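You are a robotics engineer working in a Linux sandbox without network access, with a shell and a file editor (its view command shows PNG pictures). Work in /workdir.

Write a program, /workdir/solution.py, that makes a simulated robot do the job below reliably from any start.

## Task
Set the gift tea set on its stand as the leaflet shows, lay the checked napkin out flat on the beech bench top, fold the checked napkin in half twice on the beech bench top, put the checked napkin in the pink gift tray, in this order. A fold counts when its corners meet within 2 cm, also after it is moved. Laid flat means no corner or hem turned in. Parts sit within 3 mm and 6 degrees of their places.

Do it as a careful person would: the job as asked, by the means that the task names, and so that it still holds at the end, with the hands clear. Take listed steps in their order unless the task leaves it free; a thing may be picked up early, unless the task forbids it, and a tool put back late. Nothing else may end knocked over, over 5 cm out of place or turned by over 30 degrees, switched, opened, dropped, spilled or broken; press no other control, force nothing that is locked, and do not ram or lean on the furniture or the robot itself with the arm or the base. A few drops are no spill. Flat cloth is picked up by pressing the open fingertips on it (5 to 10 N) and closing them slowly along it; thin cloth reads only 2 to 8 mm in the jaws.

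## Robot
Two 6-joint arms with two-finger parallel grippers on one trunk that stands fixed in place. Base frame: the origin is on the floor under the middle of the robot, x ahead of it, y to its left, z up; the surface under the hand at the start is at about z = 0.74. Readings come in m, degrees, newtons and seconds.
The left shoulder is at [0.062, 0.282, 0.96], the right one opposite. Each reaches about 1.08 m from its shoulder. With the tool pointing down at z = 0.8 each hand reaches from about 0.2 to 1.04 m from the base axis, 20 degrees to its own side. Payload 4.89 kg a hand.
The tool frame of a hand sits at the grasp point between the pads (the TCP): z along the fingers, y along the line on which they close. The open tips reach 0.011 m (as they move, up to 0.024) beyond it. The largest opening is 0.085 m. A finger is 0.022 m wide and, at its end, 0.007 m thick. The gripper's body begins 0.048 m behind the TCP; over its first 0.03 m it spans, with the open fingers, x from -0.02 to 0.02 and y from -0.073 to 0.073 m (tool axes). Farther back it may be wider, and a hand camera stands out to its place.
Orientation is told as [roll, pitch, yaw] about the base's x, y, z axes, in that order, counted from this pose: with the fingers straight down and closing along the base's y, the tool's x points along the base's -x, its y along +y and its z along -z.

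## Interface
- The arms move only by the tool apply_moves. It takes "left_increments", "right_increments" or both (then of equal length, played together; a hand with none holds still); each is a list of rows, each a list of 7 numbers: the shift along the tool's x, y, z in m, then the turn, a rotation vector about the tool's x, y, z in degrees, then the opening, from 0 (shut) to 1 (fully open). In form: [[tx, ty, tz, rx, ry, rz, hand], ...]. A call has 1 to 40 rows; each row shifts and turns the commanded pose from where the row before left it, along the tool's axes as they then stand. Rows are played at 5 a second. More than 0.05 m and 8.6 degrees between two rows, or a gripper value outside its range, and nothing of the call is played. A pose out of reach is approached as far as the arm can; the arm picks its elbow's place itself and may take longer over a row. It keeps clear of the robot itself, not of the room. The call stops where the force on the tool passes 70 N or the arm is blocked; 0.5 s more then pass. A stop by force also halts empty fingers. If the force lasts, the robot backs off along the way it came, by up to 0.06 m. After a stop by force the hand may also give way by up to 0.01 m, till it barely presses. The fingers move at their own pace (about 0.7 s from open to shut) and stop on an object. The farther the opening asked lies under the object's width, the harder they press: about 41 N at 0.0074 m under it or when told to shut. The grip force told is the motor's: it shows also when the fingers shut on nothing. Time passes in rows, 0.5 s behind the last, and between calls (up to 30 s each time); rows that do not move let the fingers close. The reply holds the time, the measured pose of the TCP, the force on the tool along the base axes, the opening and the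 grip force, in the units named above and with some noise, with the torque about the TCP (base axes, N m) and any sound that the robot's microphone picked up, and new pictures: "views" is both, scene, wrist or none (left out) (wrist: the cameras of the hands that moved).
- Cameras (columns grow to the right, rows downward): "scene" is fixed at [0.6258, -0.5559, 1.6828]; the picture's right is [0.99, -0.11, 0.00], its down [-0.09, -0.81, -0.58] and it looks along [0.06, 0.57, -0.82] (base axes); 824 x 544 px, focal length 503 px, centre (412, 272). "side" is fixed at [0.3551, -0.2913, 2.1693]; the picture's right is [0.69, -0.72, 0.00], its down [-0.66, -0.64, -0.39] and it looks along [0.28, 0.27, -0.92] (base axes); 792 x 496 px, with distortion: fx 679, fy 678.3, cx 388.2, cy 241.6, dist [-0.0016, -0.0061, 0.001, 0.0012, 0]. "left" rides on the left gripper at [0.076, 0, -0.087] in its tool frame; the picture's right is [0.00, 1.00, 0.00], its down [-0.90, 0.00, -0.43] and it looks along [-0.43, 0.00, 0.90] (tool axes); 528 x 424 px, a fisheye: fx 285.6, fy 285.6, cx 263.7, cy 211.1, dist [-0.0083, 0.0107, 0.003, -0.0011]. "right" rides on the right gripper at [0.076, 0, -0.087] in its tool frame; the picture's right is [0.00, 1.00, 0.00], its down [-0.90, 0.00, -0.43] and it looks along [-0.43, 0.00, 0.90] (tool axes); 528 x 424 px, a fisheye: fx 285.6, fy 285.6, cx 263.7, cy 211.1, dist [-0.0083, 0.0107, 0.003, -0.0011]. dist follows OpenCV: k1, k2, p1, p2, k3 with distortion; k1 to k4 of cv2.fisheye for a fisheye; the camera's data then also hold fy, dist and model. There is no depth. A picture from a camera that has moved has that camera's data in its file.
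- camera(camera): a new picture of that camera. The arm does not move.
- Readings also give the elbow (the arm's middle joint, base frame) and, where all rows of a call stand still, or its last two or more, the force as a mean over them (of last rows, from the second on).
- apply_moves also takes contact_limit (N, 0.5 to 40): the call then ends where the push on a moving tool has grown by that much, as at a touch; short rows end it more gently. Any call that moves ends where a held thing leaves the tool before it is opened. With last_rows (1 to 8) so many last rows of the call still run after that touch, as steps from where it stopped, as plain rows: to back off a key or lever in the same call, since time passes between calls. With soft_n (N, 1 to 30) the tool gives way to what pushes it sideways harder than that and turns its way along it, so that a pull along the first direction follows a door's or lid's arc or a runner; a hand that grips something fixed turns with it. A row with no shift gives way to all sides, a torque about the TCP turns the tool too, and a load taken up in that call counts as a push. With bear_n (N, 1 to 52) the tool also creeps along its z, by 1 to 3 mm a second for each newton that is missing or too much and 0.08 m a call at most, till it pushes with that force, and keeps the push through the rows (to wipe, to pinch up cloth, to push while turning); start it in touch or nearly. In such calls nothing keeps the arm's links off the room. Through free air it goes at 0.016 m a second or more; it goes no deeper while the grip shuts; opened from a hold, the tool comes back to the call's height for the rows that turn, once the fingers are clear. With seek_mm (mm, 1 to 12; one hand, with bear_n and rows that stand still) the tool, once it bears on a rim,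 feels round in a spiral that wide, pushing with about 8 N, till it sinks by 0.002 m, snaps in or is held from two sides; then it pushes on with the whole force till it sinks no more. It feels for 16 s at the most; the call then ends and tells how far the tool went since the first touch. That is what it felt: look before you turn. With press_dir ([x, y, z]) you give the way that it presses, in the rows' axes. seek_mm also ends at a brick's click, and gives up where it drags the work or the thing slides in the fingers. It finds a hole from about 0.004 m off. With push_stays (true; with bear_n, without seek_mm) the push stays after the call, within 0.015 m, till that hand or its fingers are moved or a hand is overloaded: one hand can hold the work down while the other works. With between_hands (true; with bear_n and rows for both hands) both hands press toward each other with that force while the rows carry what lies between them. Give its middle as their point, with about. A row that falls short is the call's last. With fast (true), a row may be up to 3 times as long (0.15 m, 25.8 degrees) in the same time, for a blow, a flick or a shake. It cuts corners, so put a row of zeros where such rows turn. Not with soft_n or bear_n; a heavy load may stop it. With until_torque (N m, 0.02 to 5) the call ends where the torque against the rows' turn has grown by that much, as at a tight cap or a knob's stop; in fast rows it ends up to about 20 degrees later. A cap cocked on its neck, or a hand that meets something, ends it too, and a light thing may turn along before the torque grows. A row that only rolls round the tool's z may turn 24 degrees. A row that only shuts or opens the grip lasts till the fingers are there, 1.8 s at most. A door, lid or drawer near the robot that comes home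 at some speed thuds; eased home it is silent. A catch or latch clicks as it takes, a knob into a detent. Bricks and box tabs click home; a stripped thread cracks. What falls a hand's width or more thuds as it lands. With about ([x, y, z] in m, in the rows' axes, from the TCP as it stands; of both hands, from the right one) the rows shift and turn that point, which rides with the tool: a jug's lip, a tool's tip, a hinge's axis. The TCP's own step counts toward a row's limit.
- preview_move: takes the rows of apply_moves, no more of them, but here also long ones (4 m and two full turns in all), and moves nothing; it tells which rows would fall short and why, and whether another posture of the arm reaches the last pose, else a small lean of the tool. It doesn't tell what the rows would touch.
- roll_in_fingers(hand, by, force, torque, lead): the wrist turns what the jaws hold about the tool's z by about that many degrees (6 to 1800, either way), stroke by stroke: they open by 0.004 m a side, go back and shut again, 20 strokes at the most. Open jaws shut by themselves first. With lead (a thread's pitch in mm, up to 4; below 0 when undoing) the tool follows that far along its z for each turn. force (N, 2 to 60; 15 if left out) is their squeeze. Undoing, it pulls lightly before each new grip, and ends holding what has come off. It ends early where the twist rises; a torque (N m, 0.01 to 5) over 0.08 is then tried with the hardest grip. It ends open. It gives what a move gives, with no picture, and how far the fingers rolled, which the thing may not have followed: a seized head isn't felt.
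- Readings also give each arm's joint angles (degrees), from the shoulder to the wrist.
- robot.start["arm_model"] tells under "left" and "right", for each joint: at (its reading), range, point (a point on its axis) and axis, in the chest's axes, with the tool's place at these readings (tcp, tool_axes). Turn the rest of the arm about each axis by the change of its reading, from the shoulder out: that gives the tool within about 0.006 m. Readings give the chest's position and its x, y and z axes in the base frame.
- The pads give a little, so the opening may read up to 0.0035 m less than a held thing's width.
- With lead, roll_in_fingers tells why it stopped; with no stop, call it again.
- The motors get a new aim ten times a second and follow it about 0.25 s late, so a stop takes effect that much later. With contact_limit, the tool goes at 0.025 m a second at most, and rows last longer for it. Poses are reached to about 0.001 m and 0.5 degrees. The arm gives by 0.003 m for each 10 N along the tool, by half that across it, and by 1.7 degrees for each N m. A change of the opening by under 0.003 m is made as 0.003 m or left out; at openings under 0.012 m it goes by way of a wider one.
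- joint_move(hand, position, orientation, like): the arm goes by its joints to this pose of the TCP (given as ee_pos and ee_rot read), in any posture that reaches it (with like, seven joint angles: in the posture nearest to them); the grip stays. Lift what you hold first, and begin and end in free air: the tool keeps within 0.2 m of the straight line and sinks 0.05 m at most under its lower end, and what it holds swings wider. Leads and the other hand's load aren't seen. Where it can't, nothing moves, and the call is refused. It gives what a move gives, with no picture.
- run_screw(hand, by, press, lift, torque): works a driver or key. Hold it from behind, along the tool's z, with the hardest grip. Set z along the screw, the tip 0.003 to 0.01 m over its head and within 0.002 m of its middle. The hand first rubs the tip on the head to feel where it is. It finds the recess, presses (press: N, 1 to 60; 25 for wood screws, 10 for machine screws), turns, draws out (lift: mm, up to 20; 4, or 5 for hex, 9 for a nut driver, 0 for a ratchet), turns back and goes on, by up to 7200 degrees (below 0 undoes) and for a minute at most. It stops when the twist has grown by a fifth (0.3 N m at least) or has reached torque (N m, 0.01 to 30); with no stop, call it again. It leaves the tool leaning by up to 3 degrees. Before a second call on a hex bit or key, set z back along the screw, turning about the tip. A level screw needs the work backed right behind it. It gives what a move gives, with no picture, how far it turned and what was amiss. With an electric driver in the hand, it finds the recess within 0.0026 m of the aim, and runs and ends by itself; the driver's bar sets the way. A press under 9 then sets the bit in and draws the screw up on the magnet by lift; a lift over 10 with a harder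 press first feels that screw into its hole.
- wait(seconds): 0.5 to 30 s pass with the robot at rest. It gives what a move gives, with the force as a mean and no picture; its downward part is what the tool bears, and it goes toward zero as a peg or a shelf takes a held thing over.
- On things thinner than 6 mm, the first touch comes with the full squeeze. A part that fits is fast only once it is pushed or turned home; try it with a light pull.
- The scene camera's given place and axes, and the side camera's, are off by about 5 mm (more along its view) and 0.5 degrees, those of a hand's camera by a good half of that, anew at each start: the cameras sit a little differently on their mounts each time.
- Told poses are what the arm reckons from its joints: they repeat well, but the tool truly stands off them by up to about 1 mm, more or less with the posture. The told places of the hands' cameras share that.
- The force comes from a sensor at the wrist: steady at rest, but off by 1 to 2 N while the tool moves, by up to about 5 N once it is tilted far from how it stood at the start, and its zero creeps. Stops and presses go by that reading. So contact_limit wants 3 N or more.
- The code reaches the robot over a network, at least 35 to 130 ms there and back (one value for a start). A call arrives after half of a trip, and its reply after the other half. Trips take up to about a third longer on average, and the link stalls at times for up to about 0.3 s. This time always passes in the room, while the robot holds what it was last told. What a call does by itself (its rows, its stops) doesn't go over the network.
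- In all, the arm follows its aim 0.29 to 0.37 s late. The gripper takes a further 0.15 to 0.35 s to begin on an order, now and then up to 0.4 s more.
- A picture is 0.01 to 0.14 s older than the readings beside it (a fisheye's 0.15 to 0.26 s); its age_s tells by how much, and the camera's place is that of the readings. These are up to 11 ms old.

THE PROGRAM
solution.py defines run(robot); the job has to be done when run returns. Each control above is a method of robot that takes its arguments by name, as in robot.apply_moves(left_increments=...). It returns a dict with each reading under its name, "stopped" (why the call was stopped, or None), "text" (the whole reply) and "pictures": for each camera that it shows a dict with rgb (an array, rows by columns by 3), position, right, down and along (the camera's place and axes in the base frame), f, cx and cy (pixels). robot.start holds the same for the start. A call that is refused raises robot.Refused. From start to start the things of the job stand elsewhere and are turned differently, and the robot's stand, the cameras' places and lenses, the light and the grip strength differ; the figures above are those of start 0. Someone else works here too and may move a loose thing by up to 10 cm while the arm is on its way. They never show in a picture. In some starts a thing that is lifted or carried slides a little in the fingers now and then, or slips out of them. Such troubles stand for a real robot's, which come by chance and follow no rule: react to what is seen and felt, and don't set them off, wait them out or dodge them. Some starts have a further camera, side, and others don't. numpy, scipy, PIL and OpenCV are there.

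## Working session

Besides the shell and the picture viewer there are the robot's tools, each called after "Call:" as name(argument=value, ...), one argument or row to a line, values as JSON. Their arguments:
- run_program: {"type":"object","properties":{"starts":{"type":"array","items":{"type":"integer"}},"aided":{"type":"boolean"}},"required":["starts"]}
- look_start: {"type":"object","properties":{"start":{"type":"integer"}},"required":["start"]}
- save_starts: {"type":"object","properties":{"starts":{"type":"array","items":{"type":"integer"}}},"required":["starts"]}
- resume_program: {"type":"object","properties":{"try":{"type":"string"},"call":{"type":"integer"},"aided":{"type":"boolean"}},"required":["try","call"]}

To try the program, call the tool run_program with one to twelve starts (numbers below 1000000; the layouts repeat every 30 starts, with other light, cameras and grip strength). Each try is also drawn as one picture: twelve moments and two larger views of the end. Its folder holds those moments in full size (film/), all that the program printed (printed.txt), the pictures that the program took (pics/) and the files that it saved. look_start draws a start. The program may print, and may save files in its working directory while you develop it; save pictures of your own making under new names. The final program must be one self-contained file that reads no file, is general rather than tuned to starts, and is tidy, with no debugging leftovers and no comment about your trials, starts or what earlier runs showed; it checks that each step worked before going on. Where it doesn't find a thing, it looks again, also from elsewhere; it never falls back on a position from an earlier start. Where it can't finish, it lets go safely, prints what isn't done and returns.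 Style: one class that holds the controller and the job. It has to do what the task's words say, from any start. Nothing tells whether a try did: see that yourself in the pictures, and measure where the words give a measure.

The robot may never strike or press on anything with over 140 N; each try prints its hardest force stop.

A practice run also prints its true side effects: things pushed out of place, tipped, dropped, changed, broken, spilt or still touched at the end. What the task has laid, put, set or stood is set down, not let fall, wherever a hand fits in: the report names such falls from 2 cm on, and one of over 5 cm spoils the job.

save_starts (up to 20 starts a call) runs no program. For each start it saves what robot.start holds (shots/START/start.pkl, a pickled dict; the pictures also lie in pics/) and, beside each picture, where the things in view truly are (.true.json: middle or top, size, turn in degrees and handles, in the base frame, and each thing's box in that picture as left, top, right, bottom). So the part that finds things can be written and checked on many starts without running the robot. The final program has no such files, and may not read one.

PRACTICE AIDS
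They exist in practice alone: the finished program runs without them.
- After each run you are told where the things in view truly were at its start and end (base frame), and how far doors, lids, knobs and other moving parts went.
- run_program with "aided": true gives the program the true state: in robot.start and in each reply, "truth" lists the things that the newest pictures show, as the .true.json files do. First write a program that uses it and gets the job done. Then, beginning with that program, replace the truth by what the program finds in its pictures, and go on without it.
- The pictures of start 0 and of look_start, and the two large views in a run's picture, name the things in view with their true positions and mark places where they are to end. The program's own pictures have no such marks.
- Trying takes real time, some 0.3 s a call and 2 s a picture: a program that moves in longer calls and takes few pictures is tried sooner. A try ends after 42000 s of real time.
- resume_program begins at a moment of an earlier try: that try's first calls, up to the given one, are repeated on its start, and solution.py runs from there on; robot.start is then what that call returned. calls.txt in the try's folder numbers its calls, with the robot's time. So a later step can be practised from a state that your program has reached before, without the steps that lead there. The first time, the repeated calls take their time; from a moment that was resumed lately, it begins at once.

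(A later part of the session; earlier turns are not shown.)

```bash
cd /workdir && ls && wc -l src/*.py dev/*.py && cat mk.sh && cat src/a_head.py
```

```text
__pycache__
dev
mk.sh
mont.py
pics
runs
shots
solution.py
src
start0
truth.py
v
  197 src/a_head.py
  201 src/b_motion.py
  142 src/c_scene.py
   56 src/e_tray.py
  376 src/f_cloth.py
   74 dev/base.py
   82 dev/base2.py
   23 dev/cam.py
   14 dev/e1.py
   14 dev/e10.py
   22 dev/e11.py
   26 dev/e2.py
   11 dev/e3.py
   14 dev/e4.py
   18 dev/e5.py
   35 dev/e6.py
   30 dev/e7.py
   17 dev/e8.py
   25 dev/e9.py
   35 dev/kin.py
   29 dev/log.py
   15 dev/m1.py
    4 dev/m2.py
   21 dev/off.py
   15 dev/sim.py
    7 dev/t_survey.py
    9 dev/tools.py
 1512 total
cat src/[a-y]_*.py dev/log.py dev/$1.py > solution.py; python3 -m py_compile solution.py
"""Sets the gift tea set on its stand, then lays out, folds and trays the checked napkin."""
import itertools

import cv2
import numpy as np
from scipy.ndimage import gaussian_filter1d
from scipy.optimize import least_squares
from scipy.spatial.transform import Rotation

UP = np.array([0.0, 0.0, 1.0])
SIDE = {"left": 1, "right": -1}
OTHER = {"left": "right", "right": "left"}

# The robot: lengths in m, openings as fractions of the widest one.
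JAWS = 0.085
TIP = 0.024
CAMERA = np.array([0.076, 0.0, -0.087])
JOINT_LOW = np.array([-165, -42, 16, -60, 22, -170])
JOINT_HIGH = np.array([165, 105, 154, 265, 158, 170])
LINK_RADII = np.array([0.06, 0.06, 0.05, 0.05, 0.05, 0.045, 0.035, 0.035, 0.02])

# The things of the job: half length, half width and height.
BENCH = 0.74
STAND = (0.1, 0.058, 0.014)
BOARD = (0.115, 0.07, 0.013)
TRAY = (0.11, 0.11, 0.022)
NAPKIN = 0.3
SEATS = np.array([[0.0, 0.024], [-0.072, -0.026], [-0.024, -0.026], [0.024, -0.026], [0.072, -0.026]])
SEAT_RADII = np.array([0.0195, 0.016, 0.016, 0.016, 0.016])


def unit(v):
    v = np.asarray(v, float)
    return v / (np.linalg.norm(v) + 1e-12)


def level(v, z=0.0):
    """The point over or under v at the height z."""
    return np.array([v[0], v[1], z], float)


def heading(degrees):
    return np.array([np.cos(np.radians(degrees)), np.sin(np.radians(degrees)), 0.0])


def angle(a, b):
    return np.degrees(np.arccos(np.clip(unit(a) @ unit(b), -1, 1)))


def turn(axis, degrees):
    return Rotation.from_rotvec(unit(axis) * np.radians(degrees)).as_matrix()


def swing(a, b):
    """The shortest turn that takes the direction a to b, as a rotation vector."""
    return unit(np.cross(a, b)) * np.radians(angle(a, b))


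def tool(camera_side, toward=UP, lean=0.0):
    """Axes of a tool that points down, its body then leaned toward a level direction."""
    x = unit(level(camera_side))
    axes = np.column_stack([x, np.cross(-UP, x), -UP])
    return turn(np.cross(UP, toward), lean) @ axes if lean else axes


def project(picture, points):
    """Pixels at which a hand camera shows the points."""
    q = (points - picture["position"]) @ picture["axes"]
    r = np.hypot(q[..., 0], q[..., 1]) + 1e-12
    t = np.arctan2(r, q[..., 2])
    k, t2 = picture["dist"], t * t
    scale = t * (1 + t2 * (k[0] + t2 * (k[1] + t2 * (k[2] + t2 * k[3])))) / r
    return q[..., :2] * scale[..., None] * picture["focal"] + picture["centre"]


def tones(image, blur=0.7):
    """Blueness, greenness and brightness of an image in which the beech is grey."""
    red, green, blue = np.log(cv2.GaussianBlur(image, (0, 0), blur) + 4).transpose(2, 0, 1)
    return blue - red, green - red - 0.45 * (blue - red), green


def grown(mask, cells):
    """The mask grown, or below zero shrunk, by so many cells."""
    size = 2 * int(round(abs(cells))) + 1
    disc = cv2.getStructuringElement(cv2.MORPH_ELLIPSE, (size, size))
    return (cv2.dilate if cells > 0 else cv2.erode)(mask.astype(np.uint8), disc) > 0


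def blobs(mask, least):
    """The connected parts of a mask that have at least so many cells, largest first."""
    _, labels, stats, _ = cv2.connectedComponentsWithStats(mask.astype(np.uint8))
    areas = stats[1:, cv2.CC_STAT_AREA]
    return [labels == i + 1 for i in np.argsort(-areas) if areas[i] >= least]


def rectangle(points):
    """Middle, yaw and side lengths of the least rectangle round these points of the bench."""
    middle, sides, yaw = cv2.minAreaRect((points[:, :2] * 1000).astype(np.float32))
    return level(middle) / 1000 + BENCH * UP, yaw, np.array(sides) / 1000


def box_gap(points, place, size):
    """Distance of the points from a box that stands on the bench at place (middle, yaw); below zero inside."""
    local = (points - place[0]) @ turn(UP, place[1])
    out = np.abs(local - [0, 0, size[2] - 1]) - [size[0], size[1], 1]
    return np.linalg.norm(np.maximum(out, 0), axis=-1) + np.minimum(out.max(-1), 0)


def arm(hand, p, axes):
    """Joint angles and link segments of the arm that holds its tool there; None out of reach."""
    side, z = SIDE[hand], axes[:, 2]
    base, wrist = np.array([0.06, 0.42 * side, 0.96]), p - 0.242 * z
    w = wrist - base
    radius = np.hypot(w[0], w[1])
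    if radius < 0.15:
        return None
    pan = np.arctan2(w[1], w[0]) + side * np.arcsin(0.134 / radius)
    out = np.array([np.cos(pan), np.sin(pan), 0.0])
    inward = side * np.array([out[1], -out[0], 0.0])
    bend = unit(np.cross(inward, z)) * side
    u, v = w @ out - 0.1 * bend @ out, w[2] - 0.1 * bend[2]
    cosine = (u * u + v * v - 0.425 ** 2 - 0.392 ** 2) / (2 * 0.425 * 0.392)
    if abs(cosine) > 0.99:
        return None
    elbow = np.arccos(cosine)
    shoulder = np.arctan2(u, v) - np.arctan2(0.392 * np.sin(elbow), 0.425 + 0.392 * cosine)
    joints = np.degrees([-side * pan, shoulder, elbow, shoulder + elbow + np.arctan2(bend[2], bend @ out),
                         np.arccos(z @ inward), side * np.arctan2(-axes[:, 1] @ bend, -axes[:, 0] @ bend)])
    joints[3] = (joints[3] + 76) % 360 - 76
    knee, cuff = base + 0.425 * (np.sin(shoulder) * out + np.cos(shoulder) * UP), base + u * out + v * UP
    links = [(base + 0.138 * inward, knee + 0.138 * inward), (knee + 0.16 * inward, knee), (knee, cuff),
             (cuff, cuff + 0.134 * inward), (wrist - 0.1 * bend, wrist), (wrist, p - 0.1 * z),
             (p + axes @ CAMERA, p + axes @ [-0.04, 0, -0.1]),
             (p + axes @ [0, -0.04, -0.05], p + axes @ [0, 0.04, -0.05]), (p - 0.05 * z, p)]
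    return joints, np.array(links)


def link_points(links):
    steps = np.linspace(0, 1, 7)[None, :, None]
    return (links[:, :1] + (links[:, 1:] - links[:, :1]) * steps).reshape(-1, 3), np.repeat(LINK_RADII, 7)


def arm_gap(links, others):
    (a, ra), (b, rb) = link_points(links), link_points(others)
    return (np.linalg.norm(a[:, None] - b, axis=-1) - ra[:, None] - rb).min()


def reach(hand, p, axes):
    """Like arm, but None also where a joint is near its end."""
    found = arm(hand, p, axes)
    return found if found and (found[0] > JOINT_LOW).all() and (found[0] < JOINT_HIGH).all() else None


def tip_reach(opening):
    return np.interp(opening, [0, 0.15, 0.3, 0.45, 0.6, 0.8, 1], [23.9, 24.4, 23.7, 22.8, 20.7, 16.7, 10.9]) / 1000


def gripper_sections(opening):
    """Cross-sections of one finger and its links: inner y, outer y, half width in x, z (tool axes)."""
    a, z = opening * JAWS / 2, tip_reach(opening)
    return np.array([[a, a + 0.008, 0.011, z], [a, a + 0.009, 0.011, z - 0.02], [a, a + 0.014, 0.011, z - 0.037],
                     [a, a + 0.031, 0.0135, z - 0.045], [a * 0.7, a + 0.033, 0.0195, z - 0.056],
                     [0, 0.06 + 0.013 * opening, 0.02, -0.062], [0, 0.05, 0.038, -0.08], [0, 0.045, 0.045, -0.2]])


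def gripper_points(opening, spacing=0.006):
    """Points on the gripper and on its camera, in tool axes."""
    sections, points = gripper_sections(opening), []
    for a, b in zip(sections, sections[1:]):
        for t in np.linspace(0, 1, min(5, 2 + int((a[3] - b[3]) / spacing)))[:-1]:
            inner, outer, half, z = a + t * (b - a)
            points += [(x * half, s * y, z) for x in (-1, 0, 1) for y in np.linspace(inner, outer, 3) for s in (-1, 1)]
    box = CAMERA + np.array(list(itertools.product((-0.015, 0.02), (-0.022, 0, 0.022), (-0.03, 0.01))))
    return np.vstack([points, box])


def between(hand, start, goal, fractions):
    """Poses on the way from start to goal; the tool rolls the way its last joint can go."""
    (p, axes), (p1, axes1) = start, goal
    tilt, roll = turns(hand, start, goal)
    return [(p + f * (p1 - p), Rotation.from_rotvec(tilt * f).as_matrix() @ axes @ turn(UP, roll * f))
            for f in fractions]


def turns(hand, start, goal):
    tilt = swing(start[1][:, 2], goal[1][:, 2])
    rest = (Rotation.from_rotvec(tilt).as_matrix() @ start[1]).T @ goal[1]
    roll = np.degrees(np.arctan2(rest[1, 0], rest[0, 0]))
    a, b = arm(hand, *start), arm(hand, *goal)
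    if a and b:
        roll += 360 * np.round((SIDE[hand] * (a[0][5] - b[0][5]) - roll) / 360)
    return tilt, roll


class Trouble(Exception):
    """A step could not be done as planned."""
```

```bash
cd /workdir && cat src/b_motion.py
```

```text
class TeaSetJob:
    """Controller of the two arms and the job that they do."""

    def __init__(self, robot):
        self.robot = robot
        self.reading = robot.start
        self.opening = {hand: 1.0 for hand in SIDE}
        self.mount = {hand: (np.zeros(3), np.eye(3)) for hand in SIDE}
        self.balance = {hand: np.ones(3, np.float32) for hand in SIDE}
        self.front = self.right_edge = self.leaflet = self.stand = self.board = None
        self.tray = self.tray_home = self.napkin = None

    # ------------------------------------------------------------------ motion

    def pose(self, hand):
        turned = Rotation.from_euler("xyz", self.reading[hand + "_ee_rot"], degrees=True).as_matrix()
        return np.array(self.reading[hand + "_ee_pos"], float), turned @ np.diag([-1.0, 1.0, -1.0])

    def width(self, hand):
        return self.reading[hand + "_opening"]

    def force(self, hand):
        return np.array(self.reading[hand + "_contact_force"], float)

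    @staticmethod
    def to(p=None, axes=None, opening=None, rows=1):
        """A waypoint; what is left out stays as it is."""
        return p, axes, opening, rows

    def move(self, ways, step=0.04, degrees=8.0, **options):
        """Plays the hands' waypoints together. True if a touch ended the move early."""
        now = {hand: (self.pose(hand), self.opening[hand]) for hand in ways}
        rows = {hand: [] for hand in ways}
        for waypoints in itertools.zip_longest(*ways.values(), fillvalue=self.to()):
            goals, count = {}, 1
            for hand, (p, axes, opening, least) in zip(ways, waypoints):
                start, was = now[hand]
                goal = (start[0] if p is None else p, start[1] if axes is None else axes)
                goals[hand] = (goal, was if opening is None else float(np.clip(opening, 0, 1)))
                tilt, roll = turns(hand, start, goal)
                count = max(count, least, int(np.ceil(np.linalg.norm(goal[0] - start[0]) / step)),
                            int(np.ceil(np.hypot(np.degrees(np.linalg.norm(tilt)), roll) / degrees)))
            for hand, (goal, opening) in goals.items():
                poses = between(hand, now[hand][0], goal, np.linspace(0, 1, count + 1))
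                for (p, axes), (p1, axes1), g in zip(poses, poses[1:], np.linspace(now[hand][1], opening, count + 1)[1:]):
                    spin = Rotation.from_matrix(axes.T @ axes1).as_rotvec(degrees=True)
                    rows[hand].append([float(v) for v in (*((p1 - p) @ axes), *spin, g)])
            now = goals
        for first in range(0, len(rows[hand]), 40):
            chunk = {hand + "_increments": rows[hand][first:first + 40] for hand in ways}
            self.reading = self.robot.apply_moves(**chunk, **options)
            for hand in ways:
                self.opening[hand] = chunk[hand + "_increments"][-1][6]
            if self.reading["stopped"]:
                if "contact_limit" in options:
                    return True
                raise Trouble("a move was stopped: " + self.reading["stopped"])
        for hand, ((p, axes), _) in now.items():
            if not options and np.linalg.norm(self.pose(hand)[0] - p) > 0.008:
                raise Trouble(f"the {hand} hand fell short of its place")
        return False

    def go(self, hand, *waypoints, **options):
        return self.move({hand: list(waypoints)}, **options)

    def free(self, poses):
        """Whether the arms reach these poses, clear of each other, the bench and the leaflet."""
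        arms = {hand: reach(hand, *poses[hand]) if hand in poses else arm(hand, *self.pose(hand)) for hand in SIDE}
        if any(arms[hand] is None for hand in poses):
            return False
        for hand in poses:
            points, radii = link_points(arms[hand][1])
            points, radii = points[:-14], radii[:-14]
            if (points[:, 2] - radii < BENCH).any() or (self.leaflet_gap(points) < radii + 0.005).any():
                return False
        return None in arms.values() or arm_gap(arms["left"][1], arms["right"][1]) > 0.014

    def leaflet_gap(self, points):
        """Distance of the points from the wedge that the leaning leaflet fills."""
        if self.leaflet is None:
            return np.ones(len(points))
        foot, back, half = self.leaflet
        q = points - foot
        return np.max([0.59 * q[:, 2] - 0.81 * q @ back, np.abs(q @ np.cross(UP, back)) - half, q[:, 2] - 0.27], 0)

    def passable(self, stations):
        """Whether the way through these stations (each: hand -> pose) is free."""
        if not all(self.free(station) for station in stations[1:]):
            return False
        for a, b in zip(stations, stations[1:]):
            ways = {hand: between(hand, a[hand], b[hand], np.linspace(0, 1, 7)[1:-1]) for hand in b}
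            if not all(self.free(dict(zip(ways, poses))) for poses in zip(*ways.values())):
                return False
        return True

    @staticmethod
    def aloft(pose, floor):
        """The pose, raised till all of the gripper is above the floor."""
        p, axes = pose
        lowest = p[2] + min((gripper_points(opening, 1) @ axes[2]).min() for opening in (0, 1))
        return p + max(0.0, floor - lowest) * UP, axes

    def route(self, goals, floor=BENCH + 0.1):
        """Stations that take the hands to their goals over everything on the bench, or None."""
        start = {hand: self.pose(hand) for hand in goals}
        lifted, above = ({hand: self.aloft(poses[hand], floor) for hand in goals} for poses in (start, goals))
        rest = {hand: np.array([0.5, 0.3 * SIDE[hand], floor + 0.1]) for hand in goals}
        detours = [[], [{hand: (rest[hand], tool(lifted[hand][1][:, 0])) for hand in goals},
                        {hand: (rest[hand], tool(above[hand][1][:, 0])) for hand in goals}]]
        for detour in detours:
            if self.passable([lifted, *detour, above, goals]):
                return [lifted, *detour, above, goals]
        return None

    def travel(self, goals, opening=None, floor=BENCH + 0.1):
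        stations = self.route(goals, floor)
        if stations is None and len(goals) == 1:
            self.park(OTHER[next(iter(goals))])
            stations = self.route(goals, floor)
        if stations is None:
            raise Trouble("no free way for the arm")
        self.move({hand: [self.to(*station[hand], opening if i else None) for i, station in enumerate(stations)]
                   + [self.to(rows=2)] for hand in goals})

    def park(self, *hands):
        for hand in hands:
            place = np.array([0.45, 0.47 * SIDE[hand], 1.0])
            if np.linalg.norm(self.pose(hand)[0] - place) > 0.01:
                start = self.aloft(self.pose(hand), BENCH + 0.1)
                goals = [(place, tool(side)) for side in (start[1][:, 0], heading(180), heading(90 * SIDE[hand]))]
                goal = next((g for g in goals if self.passable([{hand: start}, {hand: g}])), goals[1])
                self.go(hand, self.to(*start), self.to(*goal))

    def effort(self, hand, pose):
        """How far the joints have to go to this pose, in degrees."""
        a, b = arm(hand, *self.pose(hand)), arm(hand, *pose)
        return np.abs(a[0] - b[0]).max() + 0.3 * abs(b[0][5]) if a and b else 360.0

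    # ------------------------------------------------------------------ pictures

    def shoot(self, hand):
        return self.develop(hand, self.robot.camera(camera=hand)["pictures"][hand])

    def develop(self, hand, raw):
        """A hand camera's picture with its calibrated place and a mask of what the gripper leaves visible."""
        p, axes = self.pose(hand)
        picture = {"rgb": raw["rgb"] * self.balance[hand], "hand": hand, "tool": (p, axes), "dist": raw["dist"],
                   "focal": np.array([raw["f"], raw["fy"]]), "centre": np.array([raw["cx"], raw["cy"]]),
                   "told": (np.array(raw["position"]), np.column_stack([raw["right"], raw["down"], raw["along"]]))}
        picture = self.mounted(picture, *self.mount[hand])
        rows, columns = np.indices(raw["rgb"].shape[:2])
        seen = (np.hypot(columns - raw["cx"], rows - raw["cy"]) < 1.02 * raw["f"]).astype(np.uint8)
        sections = gripper_sections(np.clip(self.width(hand) / JAWS, 0, 1))[:-1]
        for a, b, side in ((a, b, side) for a, b in zip(sections, sections[1:]) for side in (-1, 1)):
            corners = [(x * (s[2] + 0.001), side * y, s[3] + 0.001) for s in (a, b) for x in (-1, 1)
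                       for y in np.linspace(s[0] - 0.002, s[1] + 0.003, 4)]
            pixels = project(picture, p + np.array(corners) @ axes.T)
            cv2.fillConvexPoly(seen, cv2.convexHull(pixels.round().astype(np.int32)), 0)
        picture["seen"] = seen
        return picture

    @staticmethod
    def mounted(picture, shift, twist):
        position, axes = picture["told"]
        return {**picture, "position": position + axes @ shift, "axes": axes @ twist}

    @staticmethod
    def viewpoint(target, distance, bearing, tilt):
        """Tool pose whose camera sees the target from that bearing, tilt degrees off the vertical."""
        side = heading(bearing)
        axes = tool(side, side, tilt - 15)
        return target - axes @ (CAMERA + distance * np.array([-0.259, 0, 0.966])), axes

    def look(self, hands, target, distance, bearings=range(0, 360, 45), tilts=(5, 15, 30)):
        """A picture of the target from the handiest of these viewpoints, or None."""
        for tilt in tilts:
            options = [(hand, self.viewpoint(target, distance, bearing, tilt)) for hand in hands for bearing in bearings]
            options = [(hand, pose) for hand, pose in options if reach(hand, *pose)]
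            for hand, pose in sorted(options, key=lambda option: self.effort(*option)):
                if not self.route({hand: pose}):
                    self.park(OTHER[hand])
                if self.route({hand: pose}):
                    self.travel({hand: pose}, 1.0)
                    return self.shoot(hand)
        return None

    @staticmethod
    def plan_view(pictures, low, high, cell, z=BENCH):
        """The plane at height z as seen from straight above: colours, what was seen, and the cells' places."""
        x, y = np.meshgrid(np.arange(low[0], high[0], cell), np.arange(low[1], high[1], cell), indexing="ij")
        places = np.stack([x, y, np.full_like(x, z)], -1)
        image, best = np.ones(places.shape, np.float32), np.zeros(x.shape)
        for picture in pictures:
            u, v = project(picture, places).astype(np.float32).transpose(2, 0, 1)
            rays = picture["position"] - places
            steep = rays[..., 2] / (rays ** 2).sum(-1) * cv2.remap(picture["seen"], u, v, cv2.INTER_NEAREST)
            better = steep > best
            image[better] = cv2.remap(picture["rgb"], u, v, cv2.INTER_LINEAR, borderMode=cv2.BORDER_REPLICATE)[better]
            best = np.maximum(best, steep)
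        return image, best > 0, places
```

```bash
cd /workdir && cat src/c_scene.py src/e_tray.py
```

```text
    # ------------------------------------------------------------------ the bench and what is on it

    def overview(self, shift=0.0):
        """Four pictures that cover the near part of the bench."""
        pictures = []
        for x, tilt in ((0.43, 0), (0.76, 20)):
            targets = {"left": np.array([x, 0.33 + shift, BENCH]), "right": np.array([x, -0.22 + shift, BENCH])}
            self.travel({hand: self.viewpoint(targets[hand], 0.42, 180, tilt) for hand in SIDE}, 1.0)
            pictures += [self.shoot(hand) for hand in SIDE]
        return pictures

    def balance_colours(self, pictures):
        """Scales each camera's colours so that the beech comes out grey."""
        for hand in SIDE:
            own = [picture for picture in pictures if picture["hand"] == hand]
            image, seen, _ = self.plan_view(own, (0.46, 0.2 * SIDE[hand] - 0.15), (0.85, 0.2 * SIDE[hand] + 0.4), 0.005)
            ratios = np.log((image[seen] + 1) / (image[seen][:, 1:2] + 1))
            warm = ratios[:, 2] < np.median(ratios[:, 2]) + 0.1
            gains = np.exp(-np.median(ratios[warm], 0)).astype(np.float32)
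            self.balance[hand] = self.balance[hand] * gains
            for picture in own:
                picture["rgb"] = picture["rgb"] * gains

    def survey(self):
        for shift in (0.0, 0.07, -0.07):
            pictures = self.overview(shift)
            self.balance_colours(pictures)
            if self.read_bench(pictures):
                return pictures
        raise Trouble("the bench, the stand or the tray was not found")

    def read_bench(self, pictures):
        cell = 0.003
        image, seen, places = self.plan_view(pictures, (0.2, -0.7), (1.1, 0.8), cell)
        blue, green, _ = tones(image)
        wood = seen & (blue < 0.3) & (np.abs(green) < 0.1)
        xs, ys = places[:, 0, 0], places[0, :, 1]
        across = wood[:, (ys > -0.3) & (ys < 0.55)].mean(1) > 0.5
        if not across.any():
            return False
        self.front = xs[across.argmax()] + 0.01
        self.right_edge = ys[(wood[(xs > self.front) & (xs < self.front + 0.45)].mean(0) > 0.35).argmax()] + 0.008
        on_bench = seen & (places[..., 0] > self.front) & (places[..., 1] > self.right_edge)
        cloth = self.cloth_mask(image, on_bench, cell)
        self.napkin = places[cloth].mean(0) if cloth.any() else None
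        paper = on_bench & ~grown(cloth, 3) & (blue > 0.3) & (green > -0.12) & (places[..., 0] > self.front + 0.36)
        paper &= (places[..., 1] > self.right_edge + 0.2) & (places[..., 1] < self.right_edge + 1.1)
        for blob in blobs(grown(grown(paper, -2), 2), 0.01 / cell ** 2)[:1]:
            self.leaflet = self.foot_line(places[blob])
        self.tray = self.tray_home = self.find_tray(pictures)
        self.stand = self.find_stand(pictures)
        self.board = self.find_board(pictures) if self.stand else None
        return None not in (self.tray, self.stand, self.board)

    @staticmethod
    def foot_line(points):
        """Middle, backward direction and half length of the edge on which the leaflet stands."""
        hull = cv2.approxPolyDP(cv2.convexHull(points[:, :2].astype(np.float32)), 0.004, True)[:, 0]
        edges = [(level(a, BENCH), level(b, BENCH)) for a, b in zip(hull, np.roll(hull, -1, 0))]
        a, b = max(edges, key=lambda e: (e[0][1] - e[1][1]) - 0.7 * abs(e[0][0] - e[1][0]))
        length = np.linalg.norm(b - a)
        return (a + b) / 2, np.cross(UP, unit(b - a)), max(length / 2, 0.42 - length / 2)

    def find_tray(self, pictures):
        cell = 0.002
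        image, seen, places = self.plan_view(pictures, (0.2, -0.7), (1.2, 0.3), cell, BENCH + TRAY[2])
        pink = grown(grown(seen & (tones(image)[1] < -0.11), 2), -2)
        for blob in blobs(pink, 0.004 / cell ** 2)[:2]:
            middle, yaw, sides = rectangle(places[blob])
            if np.abs(sides - 2 * TRAY[0]).max() < 0.025:
                ray = min((middle - picture["position"] for picture in pictures), key=np.linalg.norm)
                for axis, side in zip((heading(yaw), heading(yaw + 90)), sides):
                    middle += axis * np.clip(ray @ axis / 0.15, -1, 1) * (side / 2 - TRAY[0])
                return middle, (yaw + 45) % 90 - 45
        return None

    @staticmethod
    def match(maps, pattern, places, reach_out, yaws):
        """Place (middle, yaw) and score of the best fit of pattern(x, y, yaw), one layer for each map."""
        cell = places[1, 0, 0] - places[0, 0, 0]
        n = int(reach_out / cell)
        x, y = np.mgrid[-n:n + 1, -n:n + 1] * cell
        best = (-np.inf, None)
        for yaw in yaws:
            c, s, _ = heading(yaw)
            layers = pattern(c * x + s * y, c * y - s * x, yaw)
            score = sum(cv2.filter2D(m.astype(np.float32), -1, layer.astype(np.float32), borderType=cv2.BORDER_CONSTANT)
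                        for m, layer in zip(maps, layers))
            i = np.unravel_index(score.argmax(), score.shape)
            if score[i] > best[0]:
                best = (score[i], (level(places[i], BENCH), float(yaw)))
        return best

    def find_stand(self, pictures):
        """The stand is a pale sheet with five dark seats."""
        image, seen, places = self.plan_view(pictures, (self.front, -0.2), (self.front + 0.45, 0.75), 0.003, BENCH + STAND[2])
        blue, green, bright = tones(image, 1.2)
        dark = np.clip(cv2.morphologyEx(bright, cv2.MORPH_BLACKHAT, np.ones((17, 17))) / 0.5, 0, 1) * seen
        pale = np.clip(blue / 0.25, 0, 1) * (blue < 0.9) * (green > -0.12) * seen

        def pattern(x, y, _):
            seat = np.any([np.hypot(x - u, y - v) < r - 0.002 for (u, v), r in zip(SEATS, SEAT_RADII)], 0)
            sheet = (np.abs(x) < STAND[0]) & (np.abs(y) < STAND[1])
            around = (np.abs(x) < STAND[0] + 0.012) & (np.abs(y) < STAND[1] + 0.012) & ~sheet
            return seat / seat.sum() - (sheet & ~seat) / (sheet & ~seat).sum(), 0.5 * (sheet / sheet.sum() - around / around.sum())

        score, place = self.match((dark, pale), pattern, places, 0.135, np.arange(0, 360, 3))
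        self.scores = [score]
        return place if score > 0.45 else None

    def find_board(self, pictures):
        """The board has the bench's colour, so it is found by the shade outside its four edges."""
        rises = 0
        for picture in pictures:
            image, seen, places = self.plan_view([picture], (self.front + 0.1, -0.1), (self.front + 0.5, 0.7), 0.002, BENCH + BOARD[2])
            blue, green, bright = tones(image, 0.6)
            wood = grown(seen, -3) & grown((blue < 0.3) & (np.abs(green) < 0.1), -2) & (box_gap(places, self.stand, STAND) > 0.008)
            slopes = [cv2.blur(slope * wood, size) for slope, size in zip(np.gradient(bright), ((5, 1), (1, 5)))]
            rises = np.maximum(rises, [np.clip((sign * slope - 0.015) / 0.06, 0, 1) for slope in slopes for sign in (1, -1)])

        def pattern(x, y, _):
            def edge(across, along, length):
                weight = (np.exp(-(across / 0.0025) ** 2) - 0.25 * np.exp(-((across - 0.01) / 0.005) ** 2)) * (np.abs(along) < length)
                return weight / weight[weight > 0].sum()
            return [edge(BOARD[1] - sign * y, x, BOARD[0]) for sign in (1, -1)] + [edge(BOARD[0] + sign * x, y, BOARD[1]) for sign in (1, -1)]

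        score, place = self.match(rises, pattern, places, 0.14, np.arange(66, 115, 1.5))
        self.scores.append(score)
        return place if score > 0.6 else None

    @staticmethod
    def cloth_mask(image, where, cell):
        """The napkin: what is paler than beech close to blue checks."""
        blue, green, _ = tones(image, 0.7)
        checks = grown(where & (blue > 1.0), 0.011 / cell)
        mask = where & checks & (blue > 0.3) & (green > -0.2)
        found = blobs(grown(grown(mask, 1), -1), 0.0012 / cell ** 2)
        if not found:
            return np.zeros_like(where)
        outlines, _ = cv2.findContours(found[0].astype(np.uint8), cv2.RETR_EXTERNAL, cv2.CHAIN_APPROX_NONE)
        return cv2.fillPoly(np.zeros(mask.shape, np.uint8), outlines, 1) > 0

    # ------------------------------------------------------------------ the tray

    @staticmethod
    def touching(point, axes, opening=0.0):
        """Pose with the middle of the fingertips over the point and the lower fingertip at its height."""
        tips = gripper_points(opening, 1)[:18] @ axes[2]
        return level(point - tip_reach(opening) * axes[:, 2], point[2] - tips.min()), axes

    def clear(self, poses, opening=0.2, tray=True):
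        """Whether the grippers at these poses keep off the tea set, the board, the leaflet and the tray."""
        boxes = [(self.stand, (*STAND[:2], 0.085), 0.015), (self.board, BOARD, 0.005)] + [(self.tray, TRAY, 0.006)] * tray
        for p, axes in poses.values():
            points = p + gripper_points(opening, 0.02) @ axes.T
            if (self.leaflet_gap(points) < 0.01).any() or any(box_gap(points, *box[:2]).min() < box[2] for box in boxes):
                return False
        return True

    def see_tray(self):
        picture = self.look(["right"], self.tray[0], 0.36, (180, 135, 225, 90, 270), (10, 25, 40))
        found = (self.find_tray([picture]) if picture else None) or self.find_tray(self.overview())
        if found is None:
            raise Trouble("the tray was not found")
        self.tray = found

    def slide_tray(self, middle, yaw):
        """Takes the tray by its near wall and slides it to that place."""
        for attempt in range(4):
            self.see_tray()
            twist = (yaw - self.tray[1] + 45) % 90 - 45
            if np.linalg.norm(self.tray[0] - middle) < 0.018 and abs(twist) < 8:
                return
            for wall, side in itertools.product((180, 270, 90), (-90, 90)):
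                start, goal = (self.touching(c + (TRAY[0] - 0.003) * heading(a + wall) + 0.009 * UP, tool(heading(a + wall + side)))
                               for c, a in (self.tray, (middle, self.tray[1] + twist)))
                stations = [{"right": self.aloft(start, BENCH + 0.05)}, {"right": start}, {"right": goal}]
                if self.carriable(stations) and self.clear(stations[1], 0.55, tray=False):
                    break
            else:
                raise Trouble("the tray is out of reach")
            self.travel(stations[0], 0.55)
            if not self.go("right", self.to(*start), step=0.005, contact_limit=4):
                self.go("right", self.to(opening=0.1, rows=4), self.to(opening=0.02), self.to(rows=3))
                try:
                    self.go("right", self.to(*goal), step=0.015, degrees=4)
                except Trouble:
                    pass
                self.go("right", self.to(opening=0.25), self.to(rows=3))
                self.tray = (middle, yaw)
            self.go("right", self.to(self.pose("right")[0] + 0.04 * UP), step=0.02)
        raise Trouble("the tray could not be moved to its place")

    def carriable(self, stations):
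        """Whether the way is free and the tools roll the short way round on it."""
        return self.passable([stations[0], *stations]) and all(
            abs(turns(hand, a[hand], b[hand])[1]) < 175 for a, b in zip(stations, stations[1:]) for hand in b)
```

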